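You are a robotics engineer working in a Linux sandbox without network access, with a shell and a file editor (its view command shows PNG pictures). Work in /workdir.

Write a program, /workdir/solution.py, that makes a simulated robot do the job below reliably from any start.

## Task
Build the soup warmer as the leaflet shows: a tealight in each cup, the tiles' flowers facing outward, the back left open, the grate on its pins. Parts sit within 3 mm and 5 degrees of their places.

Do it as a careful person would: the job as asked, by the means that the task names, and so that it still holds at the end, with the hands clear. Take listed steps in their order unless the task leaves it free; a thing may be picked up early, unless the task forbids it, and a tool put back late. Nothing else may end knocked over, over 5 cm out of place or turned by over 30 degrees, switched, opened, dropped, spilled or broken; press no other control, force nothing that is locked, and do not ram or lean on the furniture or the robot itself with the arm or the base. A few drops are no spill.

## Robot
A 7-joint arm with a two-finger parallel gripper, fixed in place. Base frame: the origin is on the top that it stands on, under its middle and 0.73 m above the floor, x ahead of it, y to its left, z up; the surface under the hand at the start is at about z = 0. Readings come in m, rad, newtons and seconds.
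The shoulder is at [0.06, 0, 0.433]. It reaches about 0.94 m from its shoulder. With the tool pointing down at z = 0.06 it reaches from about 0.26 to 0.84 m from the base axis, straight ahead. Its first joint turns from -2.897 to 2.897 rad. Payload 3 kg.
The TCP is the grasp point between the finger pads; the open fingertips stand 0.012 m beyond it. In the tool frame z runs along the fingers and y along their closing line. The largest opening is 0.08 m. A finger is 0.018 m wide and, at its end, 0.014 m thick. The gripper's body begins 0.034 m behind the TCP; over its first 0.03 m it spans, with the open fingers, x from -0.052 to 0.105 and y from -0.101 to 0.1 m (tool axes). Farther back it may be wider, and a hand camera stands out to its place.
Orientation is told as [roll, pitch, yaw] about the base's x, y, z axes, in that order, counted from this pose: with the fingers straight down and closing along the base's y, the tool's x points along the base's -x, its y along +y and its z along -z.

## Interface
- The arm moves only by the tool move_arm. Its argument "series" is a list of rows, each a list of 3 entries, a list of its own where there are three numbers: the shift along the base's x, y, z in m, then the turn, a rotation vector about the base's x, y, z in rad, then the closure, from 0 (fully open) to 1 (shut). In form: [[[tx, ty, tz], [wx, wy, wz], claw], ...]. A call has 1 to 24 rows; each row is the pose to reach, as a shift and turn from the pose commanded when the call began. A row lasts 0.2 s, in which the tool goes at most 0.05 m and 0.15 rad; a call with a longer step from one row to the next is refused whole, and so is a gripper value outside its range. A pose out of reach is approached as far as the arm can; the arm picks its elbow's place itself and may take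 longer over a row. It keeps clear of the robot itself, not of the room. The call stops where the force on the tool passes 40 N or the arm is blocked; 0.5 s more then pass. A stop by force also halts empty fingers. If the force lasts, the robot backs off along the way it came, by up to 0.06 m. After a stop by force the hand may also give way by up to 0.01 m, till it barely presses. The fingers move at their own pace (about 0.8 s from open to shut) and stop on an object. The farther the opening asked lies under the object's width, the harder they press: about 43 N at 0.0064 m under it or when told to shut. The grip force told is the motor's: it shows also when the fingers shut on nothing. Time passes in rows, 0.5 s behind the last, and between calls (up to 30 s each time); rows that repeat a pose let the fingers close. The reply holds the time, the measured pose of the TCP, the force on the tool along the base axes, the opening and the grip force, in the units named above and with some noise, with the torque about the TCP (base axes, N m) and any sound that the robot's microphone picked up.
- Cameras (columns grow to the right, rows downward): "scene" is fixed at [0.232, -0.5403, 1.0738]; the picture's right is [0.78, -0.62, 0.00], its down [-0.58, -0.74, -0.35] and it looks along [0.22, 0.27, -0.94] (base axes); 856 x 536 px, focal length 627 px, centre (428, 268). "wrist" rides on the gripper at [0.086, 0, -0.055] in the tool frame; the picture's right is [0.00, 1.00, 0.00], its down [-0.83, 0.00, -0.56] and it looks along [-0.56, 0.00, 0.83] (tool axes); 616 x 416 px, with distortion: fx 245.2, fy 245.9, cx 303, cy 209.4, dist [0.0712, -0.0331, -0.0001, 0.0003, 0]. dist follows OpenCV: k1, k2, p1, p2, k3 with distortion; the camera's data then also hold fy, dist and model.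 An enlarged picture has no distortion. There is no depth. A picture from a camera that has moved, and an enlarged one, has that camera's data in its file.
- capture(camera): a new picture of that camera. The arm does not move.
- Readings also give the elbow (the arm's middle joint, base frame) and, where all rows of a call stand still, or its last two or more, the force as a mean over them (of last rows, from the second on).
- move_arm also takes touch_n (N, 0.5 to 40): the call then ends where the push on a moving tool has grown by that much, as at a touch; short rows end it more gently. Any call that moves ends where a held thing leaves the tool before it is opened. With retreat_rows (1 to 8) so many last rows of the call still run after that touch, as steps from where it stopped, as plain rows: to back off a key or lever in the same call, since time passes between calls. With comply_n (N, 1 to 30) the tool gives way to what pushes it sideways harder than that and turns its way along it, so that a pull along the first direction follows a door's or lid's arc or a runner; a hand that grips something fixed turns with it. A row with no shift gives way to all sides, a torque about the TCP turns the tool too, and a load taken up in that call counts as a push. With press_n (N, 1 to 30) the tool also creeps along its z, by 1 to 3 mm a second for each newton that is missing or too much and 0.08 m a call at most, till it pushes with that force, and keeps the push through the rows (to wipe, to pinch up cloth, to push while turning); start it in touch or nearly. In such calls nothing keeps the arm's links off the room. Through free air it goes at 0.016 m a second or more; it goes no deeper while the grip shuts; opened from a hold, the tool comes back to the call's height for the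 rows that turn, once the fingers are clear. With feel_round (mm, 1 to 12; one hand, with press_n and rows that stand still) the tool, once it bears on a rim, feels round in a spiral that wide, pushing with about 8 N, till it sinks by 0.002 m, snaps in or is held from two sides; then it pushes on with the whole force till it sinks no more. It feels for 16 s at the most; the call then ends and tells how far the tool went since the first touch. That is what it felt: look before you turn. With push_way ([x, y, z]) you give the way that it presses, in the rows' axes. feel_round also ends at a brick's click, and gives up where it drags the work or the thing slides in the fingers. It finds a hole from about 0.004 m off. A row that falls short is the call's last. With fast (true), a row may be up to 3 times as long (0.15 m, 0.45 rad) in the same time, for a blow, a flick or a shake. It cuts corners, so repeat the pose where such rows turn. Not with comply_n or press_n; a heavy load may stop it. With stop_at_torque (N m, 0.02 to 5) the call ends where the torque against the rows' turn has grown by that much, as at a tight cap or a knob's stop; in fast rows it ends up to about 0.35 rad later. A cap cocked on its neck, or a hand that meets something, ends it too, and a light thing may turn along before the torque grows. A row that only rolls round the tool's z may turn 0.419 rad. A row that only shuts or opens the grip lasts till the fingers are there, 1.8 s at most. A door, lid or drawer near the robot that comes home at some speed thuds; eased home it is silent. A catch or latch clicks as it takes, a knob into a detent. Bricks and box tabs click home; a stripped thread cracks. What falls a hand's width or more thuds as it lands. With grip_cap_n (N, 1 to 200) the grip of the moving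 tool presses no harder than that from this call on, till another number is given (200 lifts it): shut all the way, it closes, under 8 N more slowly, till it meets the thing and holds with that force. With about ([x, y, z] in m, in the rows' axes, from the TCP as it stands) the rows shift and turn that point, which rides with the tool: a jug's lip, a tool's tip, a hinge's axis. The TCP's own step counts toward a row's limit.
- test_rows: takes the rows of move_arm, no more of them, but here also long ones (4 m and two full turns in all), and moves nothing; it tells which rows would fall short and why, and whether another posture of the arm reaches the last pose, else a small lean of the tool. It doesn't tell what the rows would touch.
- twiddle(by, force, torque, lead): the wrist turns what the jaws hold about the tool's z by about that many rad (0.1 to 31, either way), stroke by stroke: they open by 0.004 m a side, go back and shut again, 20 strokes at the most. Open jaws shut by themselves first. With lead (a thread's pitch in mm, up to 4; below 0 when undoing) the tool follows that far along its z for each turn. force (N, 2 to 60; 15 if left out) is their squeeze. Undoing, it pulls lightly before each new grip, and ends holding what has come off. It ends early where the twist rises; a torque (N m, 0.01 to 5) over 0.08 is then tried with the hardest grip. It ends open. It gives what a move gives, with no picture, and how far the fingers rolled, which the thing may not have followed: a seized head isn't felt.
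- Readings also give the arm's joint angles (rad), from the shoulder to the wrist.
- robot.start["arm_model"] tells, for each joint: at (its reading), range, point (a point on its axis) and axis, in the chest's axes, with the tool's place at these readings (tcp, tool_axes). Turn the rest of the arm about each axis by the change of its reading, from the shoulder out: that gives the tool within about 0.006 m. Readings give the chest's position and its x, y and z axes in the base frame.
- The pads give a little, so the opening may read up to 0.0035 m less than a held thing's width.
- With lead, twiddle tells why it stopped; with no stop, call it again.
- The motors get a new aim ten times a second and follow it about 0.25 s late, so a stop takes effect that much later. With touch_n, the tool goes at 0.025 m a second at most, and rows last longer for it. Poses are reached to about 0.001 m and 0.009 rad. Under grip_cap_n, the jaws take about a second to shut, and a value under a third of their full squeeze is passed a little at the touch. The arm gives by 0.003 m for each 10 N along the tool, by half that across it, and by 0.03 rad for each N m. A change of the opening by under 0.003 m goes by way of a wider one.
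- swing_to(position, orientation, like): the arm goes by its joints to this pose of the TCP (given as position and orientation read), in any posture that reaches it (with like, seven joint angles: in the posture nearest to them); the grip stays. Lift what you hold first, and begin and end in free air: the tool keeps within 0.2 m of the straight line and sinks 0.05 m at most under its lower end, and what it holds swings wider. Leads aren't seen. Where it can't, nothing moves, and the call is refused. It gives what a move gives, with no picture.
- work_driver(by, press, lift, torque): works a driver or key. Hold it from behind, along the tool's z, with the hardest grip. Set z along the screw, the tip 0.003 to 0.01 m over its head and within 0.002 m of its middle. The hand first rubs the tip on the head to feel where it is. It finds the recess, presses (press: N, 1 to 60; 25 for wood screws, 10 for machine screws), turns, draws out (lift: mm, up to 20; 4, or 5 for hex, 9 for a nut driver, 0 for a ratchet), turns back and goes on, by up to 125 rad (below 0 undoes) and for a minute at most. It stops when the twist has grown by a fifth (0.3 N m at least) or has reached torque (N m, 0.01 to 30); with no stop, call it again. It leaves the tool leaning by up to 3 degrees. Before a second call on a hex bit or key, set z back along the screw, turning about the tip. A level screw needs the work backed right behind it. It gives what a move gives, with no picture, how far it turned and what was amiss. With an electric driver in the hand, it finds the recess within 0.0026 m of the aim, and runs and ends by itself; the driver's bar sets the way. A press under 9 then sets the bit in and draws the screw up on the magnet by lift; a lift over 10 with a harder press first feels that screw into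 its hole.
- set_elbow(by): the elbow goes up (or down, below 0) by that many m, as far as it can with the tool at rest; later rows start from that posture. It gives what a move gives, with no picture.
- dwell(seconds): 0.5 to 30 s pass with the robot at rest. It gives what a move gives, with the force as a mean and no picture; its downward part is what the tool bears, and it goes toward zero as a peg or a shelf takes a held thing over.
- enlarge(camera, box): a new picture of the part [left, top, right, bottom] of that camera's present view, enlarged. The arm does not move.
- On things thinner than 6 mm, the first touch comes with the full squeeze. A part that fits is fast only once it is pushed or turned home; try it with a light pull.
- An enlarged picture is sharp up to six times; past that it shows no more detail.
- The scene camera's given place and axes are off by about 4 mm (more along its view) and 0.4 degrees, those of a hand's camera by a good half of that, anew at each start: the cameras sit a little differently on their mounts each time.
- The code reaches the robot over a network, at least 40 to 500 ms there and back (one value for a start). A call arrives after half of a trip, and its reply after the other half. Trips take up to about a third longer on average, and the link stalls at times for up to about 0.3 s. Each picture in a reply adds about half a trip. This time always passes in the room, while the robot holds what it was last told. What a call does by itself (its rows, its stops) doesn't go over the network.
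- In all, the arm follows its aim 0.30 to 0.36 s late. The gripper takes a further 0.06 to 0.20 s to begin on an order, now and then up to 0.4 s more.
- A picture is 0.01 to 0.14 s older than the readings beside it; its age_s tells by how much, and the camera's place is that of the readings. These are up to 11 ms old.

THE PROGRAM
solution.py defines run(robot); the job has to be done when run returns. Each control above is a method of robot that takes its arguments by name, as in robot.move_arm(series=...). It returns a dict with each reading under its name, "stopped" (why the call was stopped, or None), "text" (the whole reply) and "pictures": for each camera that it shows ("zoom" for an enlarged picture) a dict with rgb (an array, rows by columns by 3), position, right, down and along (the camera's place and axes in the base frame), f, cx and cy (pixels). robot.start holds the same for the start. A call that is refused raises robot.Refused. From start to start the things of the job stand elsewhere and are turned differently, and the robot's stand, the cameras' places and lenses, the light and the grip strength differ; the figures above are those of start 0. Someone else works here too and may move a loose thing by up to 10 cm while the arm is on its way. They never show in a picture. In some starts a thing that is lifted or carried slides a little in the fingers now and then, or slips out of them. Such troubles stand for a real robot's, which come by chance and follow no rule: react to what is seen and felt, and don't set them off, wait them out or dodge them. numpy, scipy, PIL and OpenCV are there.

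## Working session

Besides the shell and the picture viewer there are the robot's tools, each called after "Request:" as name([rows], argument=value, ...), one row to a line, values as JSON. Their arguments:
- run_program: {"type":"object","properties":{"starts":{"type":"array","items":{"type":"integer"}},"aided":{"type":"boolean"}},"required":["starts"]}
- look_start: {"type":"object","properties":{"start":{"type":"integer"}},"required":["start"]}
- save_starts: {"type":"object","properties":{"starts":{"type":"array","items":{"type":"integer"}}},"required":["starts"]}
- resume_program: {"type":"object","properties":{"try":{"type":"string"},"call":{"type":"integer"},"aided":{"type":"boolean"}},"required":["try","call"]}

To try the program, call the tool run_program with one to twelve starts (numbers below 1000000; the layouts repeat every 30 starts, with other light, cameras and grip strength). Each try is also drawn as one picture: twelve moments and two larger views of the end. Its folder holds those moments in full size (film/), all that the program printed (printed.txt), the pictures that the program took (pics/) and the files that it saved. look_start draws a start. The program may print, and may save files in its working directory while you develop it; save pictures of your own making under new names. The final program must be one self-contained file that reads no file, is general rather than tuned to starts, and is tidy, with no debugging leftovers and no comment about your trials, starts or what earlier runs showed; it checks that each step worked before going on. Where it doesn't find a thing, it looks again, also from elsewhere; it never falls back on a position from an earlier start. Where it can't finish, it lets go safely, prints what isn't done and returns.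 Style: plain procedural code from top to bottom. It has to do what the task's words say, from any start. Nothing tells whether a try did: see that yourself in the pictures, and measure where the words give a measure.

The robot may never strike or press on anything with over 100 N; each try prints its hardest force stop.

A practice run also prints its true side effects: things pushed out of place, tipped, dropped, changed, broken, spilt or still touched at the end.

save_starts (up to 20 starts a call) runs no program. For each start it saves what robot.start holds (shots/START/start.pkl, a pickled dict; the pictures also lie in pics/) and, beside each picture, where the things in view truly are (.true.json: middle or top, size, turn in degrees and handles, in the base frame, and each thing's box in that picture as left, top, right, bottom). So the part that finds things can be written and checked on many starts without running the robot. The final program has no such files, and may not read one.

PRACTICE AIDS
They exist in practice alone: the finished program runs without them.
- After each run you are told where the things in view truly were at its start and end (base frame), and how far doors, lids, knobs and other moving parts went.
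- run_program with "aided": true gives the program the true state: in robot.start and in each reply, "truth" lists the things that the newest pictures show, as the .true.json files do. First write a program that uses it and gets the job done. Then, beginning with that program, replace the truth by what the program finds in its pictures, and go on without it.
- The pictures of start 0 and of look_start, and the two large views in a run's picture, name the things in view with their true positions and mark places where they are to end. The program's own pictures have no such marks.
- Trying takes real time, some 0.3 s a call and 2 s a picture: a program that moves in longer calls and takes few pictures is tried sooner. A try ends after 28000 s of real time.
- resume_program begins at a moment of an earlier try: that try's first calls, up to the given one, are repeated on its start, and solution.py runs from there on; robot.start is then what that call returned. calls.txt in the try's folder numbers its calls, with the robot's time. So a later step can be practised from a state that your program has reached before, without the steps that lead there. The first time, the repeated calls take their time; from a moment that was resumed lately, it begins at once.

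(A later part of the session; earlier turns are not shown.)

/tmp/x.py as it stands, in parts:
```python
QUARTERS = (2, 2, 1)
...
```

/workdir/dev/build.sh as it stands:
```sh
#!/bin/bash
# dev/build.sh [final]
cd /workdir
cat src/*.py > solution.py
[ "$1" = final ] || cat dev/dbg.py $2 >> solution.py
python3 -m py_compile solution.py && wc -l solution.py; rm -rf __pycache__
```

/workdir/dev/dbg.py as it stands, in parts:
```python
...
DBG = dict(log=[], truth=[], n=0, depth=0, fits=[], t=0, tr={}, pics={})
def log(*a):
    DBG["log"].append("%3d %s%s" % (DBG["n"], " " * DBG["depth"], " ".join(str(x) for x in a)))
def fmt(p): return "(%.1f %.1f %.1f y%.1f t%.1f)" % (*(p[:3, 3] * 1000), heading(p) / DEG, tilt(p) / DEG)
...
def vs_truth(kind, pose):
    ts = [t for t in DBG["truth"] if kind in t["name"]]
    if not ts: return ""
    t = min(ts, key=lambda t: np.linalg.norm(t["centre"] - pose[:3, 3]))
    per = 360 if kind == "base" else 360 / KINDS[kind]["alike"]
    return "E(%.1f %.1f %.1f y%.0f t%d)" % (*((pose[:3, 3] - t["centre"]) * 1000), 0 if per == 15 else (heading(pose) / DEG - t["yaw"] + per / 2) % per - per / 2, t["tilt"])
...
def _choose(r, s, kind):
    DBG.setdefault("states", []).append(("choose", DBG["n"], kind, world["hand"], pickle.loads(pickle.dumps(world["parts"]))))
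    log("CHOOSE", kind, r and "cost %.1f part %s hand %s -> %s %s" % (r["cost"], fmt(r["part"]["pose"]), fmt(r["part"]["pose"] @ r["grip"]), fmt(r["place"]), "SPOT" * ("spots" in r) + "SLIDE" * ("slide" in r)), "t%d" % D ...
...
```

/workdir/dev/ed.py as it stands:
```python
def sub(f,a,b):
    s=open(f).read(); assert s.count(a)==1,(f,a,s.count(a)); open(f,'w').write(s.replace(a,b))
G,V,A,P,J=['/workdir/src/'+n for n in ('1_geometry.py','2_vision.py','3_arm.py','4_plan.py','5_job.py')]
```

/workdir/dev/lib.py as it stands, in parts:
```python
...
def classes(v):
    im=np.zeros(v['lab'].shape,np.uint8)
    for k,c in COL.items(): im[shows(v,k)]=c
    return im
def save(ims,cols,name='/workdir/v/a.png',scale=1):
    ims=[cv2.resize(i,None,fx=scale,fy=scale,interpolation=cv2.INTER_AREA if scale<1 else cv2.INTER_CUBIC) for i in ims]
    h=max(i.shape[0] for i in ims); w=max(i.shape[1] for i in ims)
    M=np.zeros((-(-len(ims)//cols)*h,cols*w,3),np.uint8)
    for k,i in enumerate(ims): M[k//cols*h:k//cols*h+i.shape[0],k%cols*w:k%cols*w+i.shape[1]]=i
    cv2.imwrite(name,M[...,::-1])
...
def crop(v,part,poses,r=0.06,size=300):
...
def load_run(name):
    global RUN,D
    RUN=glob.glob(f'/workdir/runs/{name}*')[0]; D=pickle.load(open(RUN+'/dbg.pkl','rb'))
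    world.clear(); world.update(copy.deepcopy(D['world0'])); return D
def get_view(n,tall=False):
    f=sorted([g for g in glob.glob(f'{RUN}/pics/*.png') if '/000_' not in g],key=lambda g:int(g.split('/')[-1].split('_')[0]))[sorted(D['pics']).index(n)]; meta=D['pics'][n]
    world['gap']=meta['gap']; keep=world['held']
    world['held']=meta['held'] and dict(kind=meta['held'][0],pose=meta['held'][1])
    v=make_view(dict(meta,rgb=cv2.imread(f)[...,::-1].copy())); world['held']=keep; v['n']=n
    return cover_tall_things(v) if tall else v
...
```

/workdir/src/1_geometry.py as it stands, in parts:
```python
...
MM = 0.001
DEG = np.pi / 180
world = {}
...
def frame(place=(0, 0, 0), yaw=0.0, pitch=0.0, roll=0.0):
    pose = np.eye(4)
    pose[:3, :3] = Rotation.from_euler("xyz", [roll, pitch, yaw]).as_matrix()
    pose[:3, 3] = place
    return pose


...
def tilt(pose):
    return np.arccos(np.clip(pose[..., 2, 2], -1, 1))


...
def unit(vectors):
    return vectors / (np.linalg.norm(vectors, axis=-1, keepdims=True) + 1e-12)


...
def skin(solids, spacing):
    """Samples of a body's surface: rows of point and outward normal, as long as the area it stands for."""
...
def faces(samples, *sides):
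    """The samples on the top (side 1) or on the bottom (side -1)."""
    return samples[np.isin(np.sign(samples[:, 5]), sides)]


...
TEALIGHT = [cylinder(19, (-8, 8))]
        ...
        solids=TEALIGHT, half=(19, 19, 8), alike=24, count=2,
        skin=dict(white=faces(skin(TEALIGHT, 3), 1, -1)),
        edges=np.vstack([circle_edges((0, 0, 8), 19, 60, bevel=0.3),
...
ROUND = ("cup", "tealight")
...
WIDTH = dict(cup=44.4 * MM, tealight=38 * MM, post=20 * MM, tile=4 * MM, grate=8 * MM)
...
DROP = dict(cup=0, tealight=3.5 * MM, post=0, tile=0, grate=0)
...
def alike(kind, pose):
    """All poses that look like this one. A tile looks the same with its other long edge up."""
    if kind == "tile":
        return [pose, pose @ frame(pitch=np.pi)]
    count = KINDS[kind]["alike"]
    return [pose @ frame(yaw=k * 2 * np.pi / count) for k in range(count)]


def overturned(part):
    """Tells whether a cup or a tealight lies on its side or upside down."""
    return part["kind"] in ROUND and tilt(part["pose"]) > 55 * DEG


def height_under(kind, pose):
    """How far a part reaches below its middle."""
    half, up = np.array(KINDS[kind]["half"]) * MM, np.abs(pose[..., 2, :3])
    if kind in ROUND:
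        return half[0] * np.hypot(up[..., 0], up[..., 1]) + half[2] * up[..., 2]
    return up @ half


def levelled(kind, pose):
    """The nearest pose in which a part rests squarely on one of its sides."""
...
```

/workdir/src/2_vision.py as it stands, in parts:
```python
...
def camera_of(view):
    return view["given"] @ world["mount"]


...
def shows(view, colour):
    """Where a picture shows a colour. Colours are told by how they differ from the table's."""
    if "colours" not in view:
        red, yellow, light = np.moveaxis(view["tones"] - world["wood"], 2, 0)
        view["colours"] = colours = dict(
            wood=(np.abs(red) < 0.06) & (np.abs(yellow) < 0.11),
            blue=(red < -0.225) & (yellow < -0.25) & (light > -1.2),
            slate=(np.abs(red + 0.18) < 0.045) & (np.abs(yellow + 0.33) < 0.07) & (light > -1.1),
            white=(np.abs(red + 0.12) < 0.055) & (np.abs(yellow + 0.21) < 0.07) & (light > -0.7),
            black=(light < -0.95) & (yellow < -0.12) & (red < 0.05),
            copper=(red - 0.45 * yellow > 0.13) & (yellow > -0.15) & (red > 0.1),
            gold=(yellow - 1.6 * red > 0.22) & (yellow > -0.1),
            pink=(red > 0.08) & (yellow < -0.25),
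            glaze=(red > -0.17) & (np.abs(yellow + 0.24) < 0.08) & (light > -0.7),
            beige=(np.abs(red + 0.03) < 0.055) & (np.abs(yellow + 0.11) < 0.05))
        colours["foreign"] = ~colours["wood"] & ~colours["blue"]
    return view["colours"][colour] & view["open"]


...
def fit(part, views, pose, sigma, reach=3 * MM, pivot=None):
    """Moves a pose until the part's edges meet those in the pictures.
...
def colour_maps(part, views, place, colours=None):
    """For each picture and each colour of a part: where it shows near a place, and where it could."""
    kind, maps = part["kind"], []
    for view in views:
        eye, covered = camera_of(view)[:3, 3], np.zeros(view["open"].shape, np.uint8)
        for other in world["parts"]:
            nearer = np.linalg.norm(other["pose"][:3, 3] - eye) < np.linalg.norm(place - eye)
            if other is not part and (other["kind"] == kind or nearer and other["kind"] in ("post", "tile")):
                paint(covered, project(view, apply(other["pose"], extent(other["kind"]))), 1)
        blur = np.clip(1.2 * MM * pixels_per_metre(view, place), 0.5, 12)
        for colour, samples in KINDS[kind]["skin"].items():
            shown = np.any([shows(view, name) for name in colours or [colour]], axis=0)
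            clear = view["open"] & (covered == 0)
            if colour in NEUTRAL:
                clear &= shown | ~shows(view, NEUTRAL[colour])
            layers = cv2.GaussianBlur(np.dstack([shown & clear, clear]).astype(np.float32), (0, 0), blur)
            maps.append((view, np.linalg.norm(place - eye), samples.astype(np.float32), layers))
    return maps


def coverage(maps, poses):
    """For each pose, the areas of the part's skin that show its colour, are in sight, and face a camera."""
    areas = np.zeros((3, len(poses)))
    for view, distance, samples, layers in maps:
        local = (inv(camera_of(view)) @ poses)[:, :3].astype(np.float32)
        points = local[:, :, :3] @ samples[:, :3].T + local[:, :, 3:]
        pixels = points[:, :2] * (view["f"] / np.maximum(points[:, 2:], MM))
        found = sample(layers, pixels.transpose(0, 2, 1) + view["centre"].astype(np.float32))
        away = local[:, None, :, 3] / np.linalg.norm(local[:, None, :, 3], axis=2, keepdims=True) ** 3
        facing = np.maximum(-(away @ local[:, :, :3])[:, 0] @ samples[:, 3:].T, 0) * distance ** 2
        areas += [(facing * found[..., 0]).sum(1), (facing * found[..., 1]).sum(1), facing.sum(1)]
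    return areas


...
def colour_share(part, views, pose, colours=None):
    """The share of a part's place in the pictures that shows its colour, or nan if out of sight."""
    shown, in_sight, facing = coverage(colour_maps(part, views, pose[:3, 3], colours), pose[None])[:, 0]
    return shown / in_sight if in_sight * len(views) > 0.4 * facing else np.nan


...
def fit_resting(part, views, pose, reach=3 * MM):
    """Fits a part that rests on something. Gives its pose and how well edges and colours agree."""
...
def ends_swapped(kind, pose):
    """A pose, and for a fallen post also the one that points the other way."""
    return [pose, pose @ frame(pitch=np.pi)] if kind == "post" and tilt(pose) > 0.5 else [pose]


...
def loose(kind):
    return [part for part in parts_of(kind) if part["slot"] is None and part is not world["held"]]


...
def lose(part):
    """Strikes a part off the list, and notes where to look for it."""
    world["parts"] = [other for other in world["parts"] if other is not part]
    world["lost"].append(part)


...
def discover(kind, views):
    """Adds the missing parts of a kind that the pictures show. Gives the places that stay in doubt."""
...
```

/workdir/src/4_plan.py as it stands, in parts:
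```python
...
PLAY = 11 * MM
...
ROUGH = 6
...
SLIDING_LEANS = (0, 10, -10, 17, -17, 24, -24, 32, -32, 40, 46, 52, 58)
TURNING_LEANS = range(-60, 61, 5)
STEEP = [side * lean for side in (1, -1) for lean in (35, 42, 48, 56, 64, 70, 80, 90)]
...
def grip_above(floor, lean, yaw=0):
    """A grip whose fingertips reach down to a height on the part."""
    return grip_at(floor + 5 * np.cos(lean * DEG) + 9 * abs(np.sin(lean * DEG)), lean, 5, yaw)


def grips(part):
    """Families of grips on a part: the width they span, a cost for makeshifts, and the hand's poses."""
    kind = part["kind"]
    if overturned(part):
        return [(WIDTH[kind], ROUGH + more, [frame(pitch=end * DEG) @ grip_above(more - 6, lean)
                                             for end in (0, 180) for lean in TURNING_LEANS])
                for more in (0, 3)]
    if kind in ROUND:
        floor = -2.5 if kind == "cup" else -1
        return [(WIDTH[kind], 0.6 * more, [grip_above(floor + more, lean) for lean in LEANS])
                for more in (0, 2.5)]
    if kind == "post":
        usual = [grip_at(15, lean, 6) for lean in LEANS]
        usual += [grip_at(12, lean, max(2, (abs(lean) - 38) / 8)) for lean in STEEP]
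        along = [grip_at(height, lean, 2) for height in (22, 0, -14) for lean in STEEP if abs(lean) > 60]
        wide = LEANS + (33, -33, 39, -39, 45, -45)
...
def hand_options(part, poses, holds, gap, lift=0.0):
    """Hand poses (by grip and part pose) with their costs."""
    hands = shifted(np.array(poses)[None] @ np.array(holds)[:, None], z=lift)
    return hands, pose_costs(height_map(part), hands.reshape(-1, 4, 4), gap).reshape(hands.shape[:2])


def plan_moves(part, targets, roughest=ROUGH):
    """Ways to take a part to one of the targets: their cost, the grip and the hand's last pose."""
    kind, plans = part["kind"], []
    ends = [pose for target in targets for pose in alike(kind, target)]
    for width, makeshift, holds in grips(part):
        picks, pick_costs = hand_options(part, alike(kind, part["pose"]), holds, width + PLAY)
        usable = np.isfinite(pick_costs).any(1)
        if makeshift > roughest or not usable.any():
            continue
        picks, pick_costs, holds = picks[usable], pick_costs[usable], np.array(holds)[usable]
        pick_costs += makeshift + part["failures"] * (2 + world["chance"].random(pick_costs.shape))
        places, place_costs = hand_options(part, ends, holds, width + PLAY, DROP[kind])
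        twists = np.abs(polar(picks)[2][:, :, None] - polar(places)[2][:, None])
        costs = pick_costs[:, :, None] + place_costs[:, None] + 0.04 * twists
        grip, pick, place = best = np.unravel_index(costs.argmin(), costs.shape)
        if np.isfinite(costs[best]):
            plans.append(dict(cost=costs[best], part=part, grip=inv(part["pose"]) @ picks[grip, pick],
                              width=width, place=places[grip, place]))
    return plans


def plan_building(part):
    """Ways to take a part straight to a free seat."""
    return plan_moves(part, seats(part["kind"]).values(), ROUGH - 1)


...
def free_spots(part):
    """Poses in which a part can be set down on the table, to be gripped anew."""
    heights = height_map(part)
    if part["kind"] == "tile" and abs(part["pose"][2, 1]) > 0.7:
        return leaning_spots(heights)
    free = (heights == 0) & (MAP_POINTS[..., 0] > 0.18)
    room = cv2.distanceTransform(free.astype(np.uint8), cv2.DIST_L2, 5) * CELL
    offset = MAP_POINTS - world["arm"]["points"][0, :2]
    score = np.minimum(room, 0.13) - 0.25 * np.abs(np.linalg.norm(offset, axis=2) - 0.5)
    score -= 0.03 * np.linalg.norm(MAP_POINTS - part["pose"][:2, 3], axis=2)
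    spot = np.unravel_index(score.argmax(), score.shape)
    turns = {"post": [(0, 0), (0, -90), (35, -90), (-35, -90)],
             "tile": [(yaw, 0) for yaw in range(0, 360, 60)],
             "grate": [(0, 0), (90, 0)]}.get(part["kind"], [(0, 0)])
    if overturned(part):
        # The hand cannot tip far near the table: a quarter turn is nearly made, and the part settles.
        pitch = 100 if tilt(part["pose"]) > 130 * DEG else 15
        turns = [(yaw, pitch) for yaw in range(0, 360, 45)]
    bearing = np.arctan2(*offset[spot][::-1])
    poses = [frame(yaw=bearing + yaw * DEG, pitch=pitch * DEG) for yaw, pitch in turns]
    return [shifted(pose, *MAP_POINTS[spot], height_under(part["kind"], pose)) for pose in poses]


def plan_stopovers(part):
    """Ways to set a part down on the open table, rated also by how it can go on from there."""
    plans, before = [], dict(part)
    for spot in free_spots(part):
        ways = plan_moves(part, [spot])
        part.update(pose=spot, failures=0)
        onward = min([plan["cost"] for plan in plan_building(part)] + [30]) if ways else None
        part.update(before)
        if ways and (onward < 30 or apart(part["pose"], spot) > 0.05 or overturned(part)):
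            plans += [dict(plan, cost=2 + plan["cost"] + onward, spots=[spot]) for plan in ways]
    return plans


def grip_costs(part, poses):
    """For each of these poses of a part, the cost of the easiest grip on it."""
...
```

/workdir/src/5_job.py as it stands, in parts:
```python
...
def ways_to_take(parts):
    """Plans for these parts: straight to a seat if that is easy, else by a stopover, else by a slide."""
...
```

```bash
cd /workdir && cat > /tmp/p.py <<'E'
exec(open('/workdir/dev/lib.py').read())
for run,n,kind in (('031_start240',59,'cup'),('031_start249',124,'tealight')):
    D=load_run(run); world['chance']=np.random.default_rng(0)
    st=[s for s in D['states'] if s[0]=='choose' and s[1]==n][0]
    world['hand']=st[3]; world['parts']=st[4]
    p=loose(kind)[0]; print(np.round(p['pose'],2).tolist(), tilt(p['pose'])/DEG, p['failures'])
    for width,mk,holds in grips(p):
        picks,c=hand_options(p,alike(kind,p['pose']),holds,width+PLAY)
        print(np.isfinite(c).sum(), [(i,j,round(c[i,j],1)) for i,j in zip(*np.where(np.isfinite(c)))][:30])
        sp=free_spots(p)
        for s in sp:
            pl,c2=hand_options(p,alike(kind,s),holds,width+PLAY,DROP[kind])
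            print('  spot',np.where(np.isfinite(c2).any(1))[0].tolist())
E
python3 /tmp/p.py;  for s in 241 243; do echo "=== $s"; grep -v -E 'fit#|lower f|MOVE|PICK_UP True|SEAT' runs/031_start$s/log.txt | sed -E 's/ t[0-9]+ \[.*$//' | cut -c1-170 | tail -n +3 | head -70; done
```

```text
[[-0.0, 0.11, -0.99, 0.38], [-0.0, 0.99, 0.11, -0.39], [1.0, 0.0, -0.0, 0.02], [0.0, 0.0, 0.0, 1.0]] 90.00000000006773 0
17 [(np.int64(25), np.int64(0), np.float64(0.6)), (np.int64(25), np.int64(1), np.float64(0.8)), (np.int64(25), np.int64(23), np.float64(0.7)), (np.int64(26), np.int64(0), np.float64(0.8)), (np.int64(26), np.int64(1), np.float64(1.0)), (np.int64(26), np.int64(23), np.float64(0.9)), (np.int64(27), np.int64(0), np.float64(1.0)), (np.int64(27), np.int64(1), np.float64(1.9)), (np.int64(27), np.int64(23), np.float64(1.1)), (np.int64(28), np.int64(0), np.float64(1.2)), (np.int64(28), np.int64(23), np.float64(1.3)), (np.int64(29), np.int64(0), np.float64(1.5)), (np.int64(29), np.int64(23), np.float64(1.8)), (np.int64(30), np.int64(0), np.float64(2.0)), (np.int64(48), np.int64(12), np.float64(2.3)), (np.int64(49), np.int64(12), np.float64(2.1)), (np.int64(49), np.int64(13), np.float64(0.9))]
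  spot [3, 4, 5, 6, 7, 8, 9, 10, 11, 12, 13, 14, 15, 16, 17, 18, 19, 20, 21, 22, 23, 24]
  spot [4, 5, 6, 7, 8, 9, 10, 11, 12, 13, 14, 15, 16, 17, 18, 19, 20]
  spot [4, 5, 6, 7, 8, 9, 10, 11, 12, 13, 14, 15, 16, 17, 18, 19, 20, 21, 22]
  spot [2, 3, 4, 5, 6, 7, 8, 9, 10, 11, 12, 13, 14, 15, 16, 17, 18, 19, 20, 21, 22, 23, 24]
  spot [2, 3, 4, 5, 6, 7, 8, 9, 10, 11, 12, 13, 14, 15, 16, 17, 18, 19, 20, 21, 22, 23, 24]
  spot [2, 3, 4, 5, 6, 7, 8, 9, 10, 11, 12, 13, 14, 15, 16, 17, 18, 19, 20, 21, 22, 23, 24]
  spot [4, 5, 6, 7, 8, 9, 10, 11, 12, 13, 14, 15, 16, 17, 18, 19, 20, 21, 22, 23, 24]
  spot [2, 3, 4, 5, 6, 7, 8, 9, 10, 11, 12, 13, 14, 15, 16, 17, 18, 19, 20, 21, 22, 23, 24]
17 [(np.int64(25), np.int64(0), np.float64(0.6)), (np.int64(25), np.int64(1), np.float64(0.8)), (np.int64(25), np.int64(23), np.float64(0.7)), (np.int64(26), np.int64(0), np.float64(0.8)), (np.int64(26), np.int64(1), np.float64(1.0)), (np.int64(26), np.int64(23), np.float64(0.9)), (np.int64(27), np.int64(0), np.float64(1.0)), (np.int64(27), np.int64(1), np.float64(1.9)), (np.int64(27), np.int64(23), np.float64(1.1)), (np.int64(28), np.int64(0), np.float64(1.2)), (np.int64(28), np.int64(23), np.float64(1.3)), (np.int64(29), np.int64(0), np.float64(1.5)), (np.int64(29), np.int64(23), np.float64(1.8)), (np.int64(30), np.int64(0), np.float64(2.0)), (np.int64(48), np.int64(12), np.float64(2.2)), (np.int64(49), np.int64(12), np.float64(2.1)), (np.int64(49), np.int64(13), np.float64(0.9))]
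  spot [3, 4, 5, 6, 7, 8, 9, 10, 11, 12, 13, 14, 15, 16, 17, 18, 19, 20, 21, 22, 23, 24]
  spot [4, 5, 6, 7, 8, 9, 10, 11, 12, 13, 14, 15, 16, 17, 18, 19, 20, 21, 22]
  spot [3, 4, 5, 6, 7, 8, 9, 10, 11, 12, 13, 14, 15, 16, 17, 18, 19, 20, 21, 22, 23]
  spot [2, 3, 4, 5, 6, 7, 8, 9, 10, 11, 12, 13, 14, 15, 16, 17, 18, 19, 20, 21, 22, 23, 24]
  spot [2, 3, 4, 5, 6, 7, 8, 9, 10, 11, 12, 13, 14, 15, 16, 17, 18, 19, 20, 21, 22, 23, 24]
  spot [2, 3, 4, 5, 6, 7, 8, 9, 10, 11, 12, 13, 14, 15, 16, 17, 18, 19, 20, 21, 22, 23, 24]
  spot [3, 4, 5, 6, 7, 8, 9, 10, 11, 12, 13, 14, 15, 16, 17, 18, 19, 20, 21, 22, 23, 24]
  spot [2, 3, 4, 5, 6, 7, 8, 9, 10, 11, 12, 13, 14, 15, 16, 17, 18, 19, 20, 21, 22, 23, 24]
[[0.36, 0.62, -0.7, 0.4], [0.35, 0.6, 0.72, -0.37], [0.87, -0.5, -0.0, 0.02], [0.0, 0.0, 0.0, 1.0]] 90.00000000006807 0
8 [(np.int64(25), np.int64(22), np.float64(0.5)), (np.int64(26), np.int64(22), np.float64(0.7)), (np.int64(27), np.int64(22), np.float64(1.0)), (np.int64(28), np.int64(22), np.float64(1.2)), (np.int64(29), np.int64(22), np.float64(1.5)), (np.int64(30), np.int64(22), np.float64(2.6)), (np.int64(48), np.int64(10), np.float64(3.5)), (np.int64(49), np.int64(10), np.float64(0.5))]
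  spot [3, 4, 5, 6, 7, 8, 9, 10, 11, 12, 13, 14, 15, 16, 17, 18, 19, 20, 21, 22, 23, 24]
  spot [4, 5, 6, 7, 8, 9, 10, 11, 12, 13, 14, 15, 16, 17, 18, 19, 20, 21]
  spot [4, 5, 6, 7, 8, 9, 10, 11, 12, 13, 14, 15, 16, 17, 18, 19, 20, 21]
  spot [3, 4, 5, 6, 7, 8, 9, 10, 11, 12, 13, 14, 15, 16, 17, 18, 19, 20, 21, 22, 23, 24]
  spot [2, 3, 4, 5, 6, 7, 8, 9, 10, 11, 12, 13, 14, 15, 16, 17, 18, 19, 20, 21, 22, 23, 24]
  spot [2, 3, 4, 5, 6, 7, 8, 9, 10, 11, 12, 13, 14, 15, 16, 17, 18, 19, 20, 21, 22, 23, 24]
  spot [3, 4, 5, 6, 7, 8, 9, 10, 11, 12, 13, 14, 15, 16, 17, 18, 19, 20, 21, 22, 23, 24]
  spot [3, 4, 5, 6, 7, 8, 9, 10, 11, 12, 13, 14, 15, 16, 17, 18, 19, 20, 21, 22, 23, 24]
8 [(np.int64(25), np.int64(22), np.float64(0.5)), (np.int64(26), np.int64(22), np.float64(0.7)), (np.int64(27), np.int64(22), np.float64(1.0)), (np.int64(28), np.int64(22), np.float64(1.2)), (np.int64(29), np.int64(22), np.float64(1.5)), (np.int64(30), np.int64(22), np.float64(2.6)), (np.int64(48), np.int64(10), np.float64(3.5)), (np.int64(49), np.int64(10), np.float64(0.5))]
  spot [3, 4, 5, 6, 7, 8, 9, 10, 11, 12, 13, 14, 15, 16, 17, 18, 19, 20, 21, 22, 23, 24]
  spot [4, 5, 6, 7, 8, 9, 10, 11, 12, 13, 14, 15, 16, 17, 18, 19, 20, 21, 22, 23]
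  spot [3, 4, 5, 6, 7, 8, 9, 10, 11, 12, 13, 14, 15, 16, 17, 18, 19, 20, 21, 22, 23]
  spot [3, 4, 5, 6, 7, 8, 9, 10, 11, 12, 13, 14, 15, 16, 17, 18, 19, 20, 21, 22, 23, 24]
  spot [2, 3, 4, 5, 6, 7, 8, 9, 10, 11, 12, 13, 14, 15, 16, 17, 18, 19, 20, 21, 22, 23, 24]
  spot [2, 3, 4, 5, 6, 7, 8, 9, 10, 11, 12, 13, 14, 15, 16, 17, 18, 19, 20, 21, 22, 23, 24]
  spot [2, 3, 4, 5, 6, 7, 8, 9, 10, 11, 12, 13, 14, 15, 16, 17, 18, 19, 20, 21, 22, 23, 24]
  spot [3, 4, 5, 6, 7, 8, 9, 10, 11, 12, 13, 14, 15, 16, 17, 18, 19, 20, 21, 22, 23, 24]
=== 241
 23 parts 13 baE(0.1 -0.6 0.0 y0 t0) grE(0.7 -0.4 -1.0 y0 t0) poE(1.0 -0.6 0.0 y-0 t90) poE(1.0 -1.0 -0.5 y-0 t0) poE(1.8 -1.1 -1.9 y-5 t0) poE(0.2 -0.3 1.0 y2 t0) cuE(1.
 23 FAKE cup 1
 23 CHOOSE cup cost 40.2 part (479.9 -408.4 9.1 y-4.1 t179.8) hand (476.4 -408.1 18.0 y-4.1 t30.0) -> (400.1 -372.5 28.4 y-3.2 t50.0) SPOT
 29   ENDS cup kept (478.5 -406.7 10.7 y-4.1 t179.9) E(0.5 -0.7 1.7 y0 t0)
 31 SET_DOWN
 36  HOLD#19 cup True 0.92 [ 0.47 -0.23  0.63] [ 0.02 -4.85 -0.04] E(2.9 -0.3 -0.9 y0 t80)
 38 FORGET
 38 LOSE cup (411.7 -392.1 122.2 y-0.0 t0.0)
 38  LOOK_AROUND [ 411.65 -392.09]
 45 DISCOVER cup [42, 45] ['(390.1 -370.6 22.6 y-1.4 t87.6)E(0.1 -1.6 0.6 y0 t87)'] doubts []
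 45 CHOOSE cup cost 9.9 part (390.1 -370.6 22.6 y-1.4 t87.6) hand (398.7 -371.6 27.9 y-4.0 t42.7) -> (393.4 -369.7 24.2 y-107.8 t30.7) SPOT
 50   ENDS cup kept (389.0 -370.2 23.7 y-2.4 t89.6) E(-1.0 -1.2 1.7 y0 t87)
 52 SET_DOWN
 57  HOLD#37 cup True 0.93 [ 4.23 -0.08 -0.34] [ -0.2  -21.55   0.13] E(0.1 -2.8 1.6 y0 t12)
 61  HOLD#38 cup True 0.93 [-0.2  -0.04 -0.09] [-0.1  -0.63  0.04] E(0.1 -3.0 0.8 y0 t34)
 63 CHOOSE cup cost 20.0 part (391.5 -371.8 9.0 y-48.3 t0.0) hand (391.5 -371.8 18.5 y-48.3 t0.0) -> (571.9 -147.4 36.0 y-15.0 t0.0) 
 69   LOCATE cup 1.00 (393.5 -367.2 9.0 y-7.8 t0.1) E(46.5 65.8 0.0 y0 t0)
 69   LOSE cup (393.2 -366.9 9.0 y-48.3 t0.1)
 69  SIGHT False gap 55.5
 69 PICK_UP False gap 55.5
 69  LOOK_AROUND [ 393.2  -366.94]
 75 DISCOVER cup [72, 75] ['(348.3 -434.9 9.0 y-3.3 t0.0)E(1.3 -1.9 0.0 y0 t0)'] doubts []
 75 CHOOSE cup cost 20.0 part (615.9 -498.7 9.1 y-15.3 t0.3) hand (615.9 -498.7 18.6 y59.7 t0.3) -> (532.3 -107.8 36.0 y90.0 t0.0) 
 79   LOCATE cup 1.69 (614.4 -495.8 9.1 y3.6 t0.1) E(0.4 0.2 0.1 y0 t0)
 79  SIGHT False gap 55.5
 79 PICK_UP False gap 55.5
 79 CHOOSE cup cost 20.0 part (614.4 -495.8 9.1 y3.6 t0.1) hand (614.4 -495.8 18.6 y3.6 t0.1) -> (571.9 -147.4 36.0 y30.0 t0.0) 
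 85   ENDS cup kept (614.7 -496.6 9.0 y3.6 t0.0) E(0.7 -0.6 0.0 y0 t0)
 92 HOLD#77 cup True 0.97 [-0.07 -0.3  -0.07] [-0.08 -0.04  0.  ] E(0.2 -0.2 -0.0 y0 t0)
 94  HOLD#78 cup True 1.00 [-0.   -0.    0.04] [ 0.   -0.14  0.  ] E(0.4 0.3 -0.1 y0 t0)
 97 CHOOSE cup cost 22.9 part (348.3 -434.9 9.0 y-3.3 t0.0) hand (349.5 -433.0 20.8 y-123.3 t19.0) -> (531.4 -105.3 38.3 y-75.0 t19.0) 
102   ENDS cup kept (346.7 -434.4 9.1 y-3.3 t0.2) E(-0.3 -1.4 0.1 y0 t0)
109 HOLD#83 cup True 0.93 [-0.77 -0.18  0.36] [-0.2   0.76  0.06] E(0.4 -0.5 0.4 y0 t0)
111  HOLD#84 cup True 0.97 [-0.23 -0.1   0.12] [ 0.03 -0.51 -0.02] E(0.1 -0.6 0.8 y0 t1)
114 FAKE tealight 2
114 CHOOSE tealight cost 40.5 part (674.6 -256.2 16.0 y0.4 t180.0) hand (672.0 -257.7 24.7 y30.4 t25.0) -> (400.0 -372.5 28.0 y-3.2 t55.0) SPOT
119   LOCATE tealight 1.14 (674.4 -256.0 16.4 y3.8 t179.8) E(0.4 0.0 0.4 y0 t0)
119   LOSE tealight (674.6 -256.2 16.0 y0.4 t180.0)
119  SIGHT False gap 48.8
119 PICK_UP False gap 48.8
119  LOOK_AROUND [ 674.58 -256.24]
124 DISCOVER tealight [122, 124] ['(674.4 -256.1 16.1 y4.4 t0.2)E(0.4 -0.1 0.1 y0 t0)'] doubts []
124 CHOOSE tealight cost 20.2 part (755.5 -323.6 16.3 y1.1 t0.1) hand (755.0 -324.1 28.2 y46.1 t6.0) -> (531.8 -108.3 50.4 y60.0 t6.0) 
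128   ENDS tealight kept (755.2 -323.7 16.1 y1.1 t0.3) E(0.2 -0.7 0.1 y0 t0)
135 HOLD#94 tealight True 0.95 [ 0.9  -0.18 -0.46] [-0.09  0.82  0.01] E(-0.1 0.9 -0.4 y0 t1)
137  HOLD#95 tealight True 0.93 [-0.54 -0.15  0.5 ] [-0.11  0.24  0.01] E(0.3 0.2 -0.3 y0 t1)
140 CHOOSE tealight cost 22.2 part (674.4 -256.1 16.1 y4.4 t0.2) hand (673.5 -257.2 28.7 y-130.6 t12.0) -> (572.1 -148.6 51.1 y-75.0 t12.0) 
146   ENDS tealight kept (674.0 -256.5 16.0 y4.4 t0.1) E(-0.0 -0.5 0.0 y0 t0)
153 HOLD#100 tealight True 0.88 [ 0.59 -0.13 -0.23] [0.04 0.43 0.01] E(0.6 -1.1 -0.4 y0 t0)
155  HOLD#101 tealight True 0.90 [-0.4  -0.14  0.45] [-0.03 -0.31 -0.  ] E(0.6 -0.2 -0.6 y0 t0)
159 END cpu 67 t 348 rss 391
=== 243
 23 parts 13 baE(0.2 -0.4 0.0 y0 t0) grE(0.6 -0.4 -1.2 y-0 t0) poE(0.4 -1.5 -0.5 y3 t0) poE(0.8 -1.0 -0.4 y1 t0) poE(0.4 -1.5 -0.4 y-2 t0) poE(0.2 -0.9 -0.5 y-1 t0) cuE(1
 23 FAKE cup 2
 23 CHOOSE cup cost 40.4 part (399.0 -172.9 11.6 y-1.1 t179.8) hand (396.2 -177.5 20.2 y-121.1 t50.2) -> (439.1 -411.6 30.2 y132.6 t30.0) SPOT
 29   ENDS cup flipped (398.6 -173.2 11.9 y-1.1 t180.0) E(-1.4 -1.2 -1.1 y0 t12)
 31 SET_DOWN
 35  HOLD#18 cup True 0.64 [-2.02 -0.23  2.06] [-0.06 17.5  -0.04] E(0.6 -1.1 1.9 y0 t74)
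 39  HOLD#19 cup True 0.72 [-0.73 -0.08  2.9 ] [ 0.02 17.71  0.01] E(2.2 -2.4 3.7 y0 t74)
 43  HOLD#20 cup True 0.84 [-0.7  -0.62 -1.03] [-0.15  0.08 -0.02] E(2.6 -2.8 2.8 y0 t74)
 45 CHOOSE cup cost 40.2 part (434.8 -406.7 9.0 y-107.4 t180.0) hand (437.5 -402.5 17.8 y57.6 t45.0) -> (439.3 -411.8 29.8 y132.6 t35.0) SPOT
 49   LOSE cup (434.8 -406.7 9.0 y-107.4 t180.0)
 49   DISCOVER cup [49] ['(417.8 -381.8 9.1 y13.0 t0.1)E(-0.2 -0.8 0.1 y0 t0)'] doubts []
 49  SIGHT False gap 55.7
 49 PICK_UP False gap 55.7
 49 CHOOSE cup cost 20.0 part (417.8 -381.8 9.1 y13.0 t0.1) hand (417.8 -381.8 18.6 y73.0 t0.1) -> (430.0 -6.2 36.0 y120.0 t0.0) 
 56   ENDS cup kept (418.2 -381.4 9.0 y13.0 t0.1) E(0.2 -0.4 0.0 y0 t0)
 63 HOLD#26 cup True 0.91 [-0.04 -0.55 -0.03] [-0.09  0.31 -0.  ] E(-0.4 -0.1 -0.3 y0 t0)
 65  HOLD#27 cup True 1.00 [ 0.05 -0.09 -0.05] [ 0.19 -0.2  -0.  ] E(0.2 -0.3 0.1 y0 t0)
 68 CHOOSE cup cost 20.2 part (433.9 -253.1 9.1 y-0.3 t0.1) hand (433.7 -253.8 19.4 y-105.3 t6.1) -> (390.8 33.2 36.9 y-30.0 t6.0) 
 74   ENDS cup kept (431.9 -252.9 9.1 y-0.3 t0.1) E(-0.1 -0.9 0.1 y0 t0)
 81 HOLD#32 cup True 1.00 [-0.64 -0.66 -0.31] [-0.17  0.26 -0.  ] E(-0.0 -1.4 -0.1 y0 t0)
 83  HOLD#33 cup True 1.00 [-0.14 -0.06  0.13] [0.01 0.12 0.  ] E(-0.1 -0.9 0.2 y0 t0)
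 86 FAKE tealight 2
 86 CHOOSE tealight cost 40.2 part (475.0 -144.4 16.0 y3.1 t179.9) hand (479.9 -144.1 24.9 y3.1 t44.9) -> (416.1 -357.9 30.0 y90.5 t35.0) SPOT
 92   ENDS tealight flipped (474.8 -144.0 16.6 y3.1 t180.0) E(-0.2 -1.0 0.6 y0 t0)
 94 SET_DOWN
 98  HOLD#37 tealight True 0.97 [-0.07 -0.64 -0.07] [-0.11  0.07  0.01] E(0.4 -1.3 0.3 y0 t80)
100 CHOOSE tealight cost 10.2 part (416.0 -350.0 19.0 y90.6 t90.0) hand (415.9 -342.2 25.1 y-89.4 t30.0) -> (417.5 -353.7 25.2 y-59.0 t45.6) SPOT
104   LOSE tealight (416.0 -350.0 19.0 y90.6 t90.0)
104   DISCOVER tealight [104] [] doubts [[0.32, 0.22], [0.29, 0.34], [0.42, -0.37], [0.31, 0.24]]
104  SIGHT False gap 48.3
104 PICK_UP False gap 48.3
104  LOOK_AROUND [ 415.95 -349.99]
109 DISCOVER tealight [106, 109] [] doubts [[0.42, -0.36], [0.42, -0.09]]
109 SURVEY
125  LOOK_AROUND [ 416. -358.]
130 DISCOVER tealight [127, 130] [] doubts [[0.42, -0.36], [0.42, -0.1]]
130  LOOK_AROUND [ 906. -324.]
136  LOOK_AROUND [ 928. -302.]
142 DISCOVER tealight [139, 142] [] doubts [[0.9, -0.32]]
142  LOOK_AROUND [452. -54.]
147 DISCOVER tealight [145, 147] [] doubts [[0.42, -0.38], [0.62, -0.31], [0.68, -0.26], [0.46, -0.04]]
147 CHOOSE tealight cost 20.0 part (584.7 -231.4 16.0 y4.8 t0.1) hand (584.7 -231.4 27.0 y34.8 t0.1) -> (429.9 -6.6 49.5 y60.0 t0.0) 
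151   ENDS tealight kept (583.9 -231.2 16.8 y4.8 t0.1) E(-0.1 -1.2 0.8 y0 t0)
158 HOLD#81 tealight True 0.91 [ 1.62 -0.52 -0.7 ] [-0.11 -0.67  0.  ] E(0.4 0.6 -1.0 y0 t0)
160  HOLD#82 tealight True 0.98 [-0.41 -0.12  0.36] [-0.07  0.17 -0.01] E(0.0 -0.3 0.1 y0 t1)
163 CHOOSE tealight None
163 SURVEY
177  LOOK_AROUND [ 416. -364.]
182 DISCOVER tealight [179, 182] [] doubts [[0.42, -0.36]]
182  LOOK_AROUND [ 618. -314.]
187 DISCOVER tealight [185, 187] [] doubts [[0.41, -0.37]]
187  LOOK_AROUND [410. -94.]
191 DISCOVER tealight [189, 191] [] doubts [[0.45, -0.04], [0.62, -0.31], [0.68, -0.26]]
191  LOOK_AROUND [382. -68.]
195 DISCOVER tealight [193, 195] ['(158.7 230.3 22.6 y-147.8 t22.4)E(-271.3 236.3 -12.4 y0 t0)'] doubts [[0.44, -0.06], [0.63, -0.31], [0.67, -0.27]]
195 CHOOSE tealight cost 3.2 part (158.7 230.3 22.6 y-147.8 t22.4) hand (155.0 237.5 37.0 y80.2 t42.3) -> (393.0 32.7 54.8 y-15.0 t26.0) 
198   LOSE tealight (158.7 230.3 22.6 y-147.8 t22.4)
198   DISCOVER tealight [198] [] doubts [[0.42, -0.1], [0.52, 0.0], [0.5, 0.15], [0.44, -0.08]]
198  SIGHT False gap 48.8
198 PICK_UP False gap 48.8
198  LOOK_AROUND [158.71 230.26]
203 DISCOVER tealight [201, 203] ['(365.9 96.8 16.3 y97.5 t25.5)E(-64.1 102.8 -18.7 y0 t0)'] doubts []
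203 CHOOSE tealight None
203 SURVEY
217 CHOOSE tealight None
218 END cpu 104 t 566 rss 408
```

```bash
cd /workdir && cat > /tmp/p.py <<'E'
exec(open('/workdir/dev/lib.py').read())
D=load_run('031_start243'); world['chance']=np.random.default_rng(0)
st=[s for s in D['states'] if s[0]=='choose' and s[1]==100][0]
world['parts']=st[4]; world['mount']=D['fits'][37]['mount']
p=[q for q in loose('tealight') if overturned(q)][0]
ims=[]
for n in (104,106,109,127,130,179,182):
    v=get_view(n,True)
    pose,sh=fit_resting(p,[v],p['pose'])
    print(n,round(sh,2),colour_share(p,[v],p['pose']),colour_share(p,[v],p['pose'],['wood','blue']),fit(p,[v],p['pose'],[3*MM]*2+[MM,.01,.01,.1])[1])
    ims.append(crop(v,p,[p['pose']],0.04,220))
    v2=dict(v,lab=cv2.cvtColor(classes(v).astype(np.float32)/255,cv2.COLOR_RGB2Lab)); ims.append(crop(v2,p,[p['pose']],0.04,220))
save(ims[::2]+ims[1::2],7)
E
python3 /tmp/p.py
```

```text
104 0.84 0.002726481923356012 0.991989493026742 0.7884615384615384
106 0.98 0.000541771022889735 0.9984165582343609 0.9423076923076923
109 0.86 0.00016625651485014314 0.9992697169310856 0.4878048780487805
127 0.98 0.0003363795524554997 0.9990829854950583 0.9423076923076923
130 0.8 0.0003676085648426402 0.99822069938519 0.47619047619047616
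179 0.91 0.00013849813798613895 0.9994126371223562 0.8846153846153846
182 1.15 0.0004942281323166175 0.9980742474542045 0.8048780487804879
```

View /workdir/v/a.png

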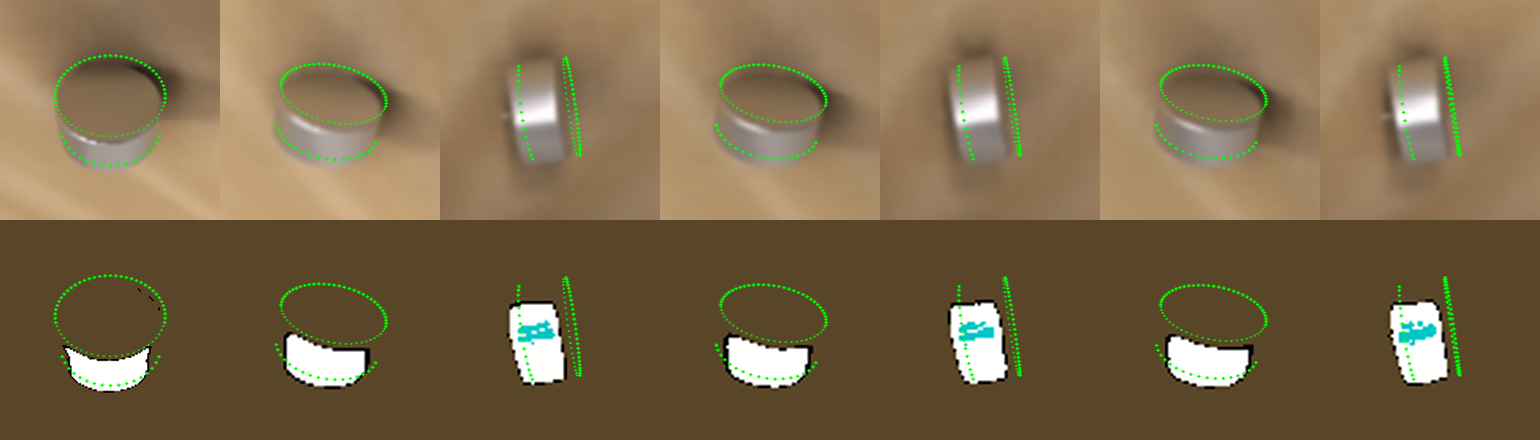

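```bash
cd /workdir && python3 - <<'E'
exec(open('/workdir/dev/ed.py').read())
sub(G, '''    """The samples on the top (side 1) or on the bottom (side -1)."""''', '''    """The samples on the top (side 1), round the body (side 0) or on the bottom (side -1)."""''')
sub(G, '''skin=dict(white=faces(skin(TEALIGHT, 3), 1, -1)),''', '''skin=dict(white=faces(skin(TEALIGHT, 3), 1), tin=faces(skin(TEALIGHT, 5), 0, -1)),''')
sub(V, '''        colours["foreign"] = ~colours["wood"] & ~colours["blue"]
''', '''        colours.update(foreign=~colours["wood"] & ~colours["blue"], tin=colours["white"])
''')
sub(V, '''            maps.append((view, np.linalg.norm(place - eye), samples.astype(np.float32), layers))''',
 '''            maps.append((view, np.linalg.norm(place - eye), colour, samples.astype(np.float32), layers))''')
sub(V, '''    for view, distance, samples, layers in maps:''', '''    for view, distance, colour, samples, layers in maps:''')
sub(V, '''        areas += [(facing * found''', '''        if colour == "tin":
            # Tin is a mirror: it is white only where it faces upward.
            facing *= poses[:, 2, :3] @ unit(samples[:, 3:]).T > 0.5
        areas += [(facing * found''')
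sub(V, '''    """A pose, and for a fallen post also the one that points the other way."""
    return [pose, pose @ frame(pitch=np.pi)] if kind == "post" and tilt(pose) > 0.5 else [pose]
''', '''    """A pose, and for a post or a round part that lies on its side also the one that points the other way."""
    lying = kind == "post" and tilt(pose) > 0.5 or kind in ROUND and abs(pose[2, 2]) < 0.5
    return [pose, pose @ frame(pitch=np.pi)] if lying else [pose]
''')
sub(P, "TURNING_LEANS = range(-60, 61, 5)", "TURNING_LEANS = range(-60, 61, 10)")
sub(P, '''        return [(WIDTH[kind], ROUGH + more, [frame(pitch=end * DEG) @ grip_above(more - 6, lean)
                                             for end in (0, 180) for lean in TURNING_LEANS])
                for more in (0, 3)]
''', '''        return [(WIDTH[kind], ROUGH + cost + more,
                 [frame(pitch=end * DEG) @ grip_above(more - 6, lean) for lean in TURNING_LEANS])
                for end, cost in ((0, 0), (180, 8)) for more in (0, 3)]
''')
sub(P, '''        pitch = 100 if tilt(part["pose"]) > 130 * DEG else 15
        turns = [(yaw, pitch) for yaw in range(0, 360, 45)]
''', '''        turns = [(yaw, pitch) for yaw in range(0, 360, 45) for pitch in (100, 15)]
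''')
sub(P, '''        onward = min([plan["cost"] for plan in plan_building(part)] + [30]) if ways else None
        part.update(before)
''', '''        onward = min([plan["cost"] for plan in plan_building(part)] + [30]) if ways else None
        if ways and overturned(part):
            onward += min(grip_costs(part, [levelled(part["kind"], spot)])[0], 30)
        part.update(before)
''')
E
cat > dev/flip.py <<'E'

# harness: turns one cup and one tealight upside down (or on its side) with the program's own turning, then forgets it
FL = dict(todo=["cup", "tealight"], part=None, turns=0)
_choose0, _ends0, _set0, _measure0, _stock0, _mh0 = choose, ends_told_apart, set_down, measure, take_stock, measure_hold
def measure(part, views):
    if not FL["part"]: return _measure0(part, views)
    t = min([t for t in DBG["truth"] if part["kind"] in t["name"]], key=lambda t: np.linalg.norm(t["centre"] - part["pose"][:3, 3]))
    part["pose"] = part["pose"].copy(); part["pose"][:3, 3] = t["centre"]
    part["pose"] = fit(part, views, part["pose"], [0.3 * MM] * 3 + [0.01, 0.01, 0.1])[0]
    return True
def take_stock(view): return None if FL["part"] else _stock0(view)
def measure_hold(): return True if FL["part"] else _mh0()
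def choose(kind):
    if kind == "post": return world.update(surveys=9)
    if kind in FL["todo"] and not FL["part"]:
        FL["todo"].remove(kind); p = min(loose(kind), key=lambda p: np.linalg.norm(p["pose"][:2, 3]))
        p["pose"] = p["pose"] @ frame(pitch=np.pi); FL.update(part=kind, turns=QUARTERS[int(world["wood"][2] * 1e4 + len(FL["todo"])) % len(QUARTERS)]); log("FAKE", kind, FL["turns"])
    if FL["part"]:
        plans = ways_to_take([p for p in loose(kind) if overturned(p)])
        if plans:
            r = min(plans, key=lambda plan: plan["cost"]); _choose(r, None, kind); return r
        FL["part"] = None
    return _choose0(kind)
def ends_told_apart(part, view):
    r = _ends0(part, view); log("ENDS", part["kind"], "flipped" if r is not part["pose"] else "kept", "facing %.2f" % (unit(camera_of(view)[:3, 3] - part["pose"][:3, 3]) @ part["pose"][:3, 2]), fmt(part["pose"]), vs_truth(part["kind"], part["pose"]))
    return part["pose"] if FL["part"] else r
def set_down(spots):
    part = world["held"]; _set0(spots)
    if FL["part"] and not world["held"]:
        FL["turns"] -= 1
        if not FL["turns"]:
            FL["part"] = None; part["pose"] = frame(part["pose"][:3, 3] + [0.02, -0.02, 0.1]); log("FORGET"); lose(part)
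E
cat > /tmp/p.py <<'E'
exec(open('/workdir/dev/lib.py').read())
D=load_run('031_start243'); world['chance']=np.random.default_rng(0)
st=[s for s in D['states'] if s[0]=='choose' and s[1]==100][0]
world['parts']=st[4]; world['mount']=D['fits'][37]['mount']
p=[q for q in loose('tealight') if overturned(q)][0]
print(p['pose'][:3,2:]*1000)
for last in (True,False):
  for ns in ((106,109),(127,130),(179,182),(185,187)):
    world['parts']=[q for q in st[4] if q is not p]; world['lost']=[p] if last else []
    V=[get_view(n,True) for n in ns]; t=time.process_time()
    d=discover('tealight',V); new=[q for q in world['parts'] if not any(q is o for o in st[4])]
    print(ns,[(q['pose'][:3,3]*1000,q['pose'][:3,2]*100,round(fit_resting(q,V,q['pose'])[1],2)) for q in new],len(d),round(time.process_time()-t,1))
for run,n,kind in (('031_start240',59,'cup'),('031_start249',124,'tealight'),('031_start240',28,'cup'),('031_start249',83,'tealight')):
    D=load_run(run); world['chance']=np.random.default_rng(0)
    st=[s for s in D['states'] if s[0]=='choose' and s[1]==n][0]
    world['hand']=st[3]; world['parts']=st[4]
    p=[q for q in loose(kind) if overturned(q)][0]
    for k in range(4):
        t=time.process_time(); pl=ways_to_take([p]); r=min(pl,key=lambda q:q['cost'])
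        print(run,len(pl),round(r['cost'],1),'tilt',round(tilt(p['pose'])/DEG),'hand',round(tilt(p['pose']@r['grip'])/DEG),round(tilt(r['place'])/DEG),list(r)[-1],round(time.process_time()-t,1))
        if 'spots' not in r: break
        p['pose']=levelled(kind,r['spots'][0]); p['pose'][2,3]=height_under(kind,p['pose'])
E
python3 /tmp/p.py
```

```text
[[ -11.   416. ]
 [ 999.9 -350. ]
 [  -0.    19. ]]
(106, 109) [(array([ 415.2, -353.9,   19.2]), array([  -2. , -100. ,    2.4]), np.float64(1.53))] 0 1.5
(127, 130) [(array([ 415.3, -353.2,   19.2]), array([  -0.6, -100. ,   -1.4]), np.float64(1.57))] 0 1.8
(179, 182) [(array([ 415.5, -353.5,   19. ]), array([  -0.5, -100. ,    0.2]), np.float64(1.67))] 0 1.7
(185, 187) [(array([ 415.6, -353.2,   19.2]), array([  3.2, -99.9,  -0.1]), np.float64(1.79))] 0 0.2
(106, 109) [(array([ 415.1, -353.5,   19. ]), array([  -1.5, -100. ,    0.4]), np.float64(1.61))] 0 1.1
(127, 130) [(array([ 415.5, -353.9,   19.1]), array([ -3.5, -99.9,   0.7]), np.float64(1.62))] 0 1.2
(179, 182) [(array([ 415.4, -353.6,   19. ]), array([  -0.7, -100. ,    0.2]), np.float64(1.66))] 0 1.1
(185, 187) [(array([ 416.6, -352. ,   20.5]), array([  4.4, -99.9,  -0. ]), np.float64(1.79))] 0 0.8Traceback (most recent call last):
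  File "/tmp/p.py", line 19, in <module>
    t=time.process_time(); pl=ways_to_take([p]); r=min(pl,key=lambda q:q['cost'])
                                                   ~~~^^^^^^^^^^^^^^^^^^^^^^^^^^^
ValueError: min() iterable argument is empty
```

```bash
cd /workdir && python3 - <<'E'
exec(open('/workdir/dev/ed.py').read())
sub(P, "def plan_moves(part, targets, roughest=ROUGH):", "def plan_moves(part, targets, roughest=np.inf):")
E
sed -i 's/^for last in (True,False):/for last in ():/' /tmp/p.py; python3 /tmp/p.py
```

```text
[[ -11.   416. ]
 [ 999.9 -350. ]
 [  -0.    19. ]]
031_start240 16 53.5 tilt 90 hand 30 20 spots 9.8
031_start240 26 10.1 tilt 90 hand 50 25 spots 11.9
031_start240 2 0.0 tilt 0 hand 0 0 place 0.5
031_start249 16 53.7 tilt 90 hand 30 24 spots 9.5
031_start249 24 11.0 tilt 90 hand 40 35 spots 12.7
031_start249 2 0.1 tilt 0 hand 6 6 place 0.6
031_start240 8 55.3 tilt 180 hand 30 50 spots 8.7
031_start240 39 10.0 tilt 90 hand 33 46 spots 17.6
031_start240 2 0.0 tilt 0 hand 0 0 place 0.7
031_start249 10 56.0 tilt 180 hand 50 33 spots 9.2
031_start249 32 11.1 tilt 90 hand 40 35 spots 16.5
031_start249 2 0.0 tilt 0 hand 0 0 place 1.0
```

```bash
cd /workdir && (echo 'QUARTERS = (2, 2, 2, 1)'; cat dev/flip.py) > /tmp/x.py; dev/build.sh debug /tmp/x.py; cat > dev/fl.sh <<'E'
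#!/bin/bash
for r in runs/$1*; do echo "=== $r"; grep -v -E 'fit#|lower f|MOVE|PICK_UP|SEAT|parts 13|mount|SIGHT|LOOK_AROUND|SET_DOWN|ENDS [a-z]+ kept facing 0.[4-9].* t[0-9]\.[0-9]\)|HOLD#.* t[0-2]\)' $r/log.txt | sed -E 's/ t[0-9]+ \[.*$//; s/ +/ /g; s/hand \([^y]*y[^ ]* /hand (/; s/-> \([^y]*y[^ ]* /-> (/; s/doubts.*//' | cut -c1-140 | head -${2:-45}; done
E
chmod +x dev/fl.sh
```

```text
1991 solution.py
```

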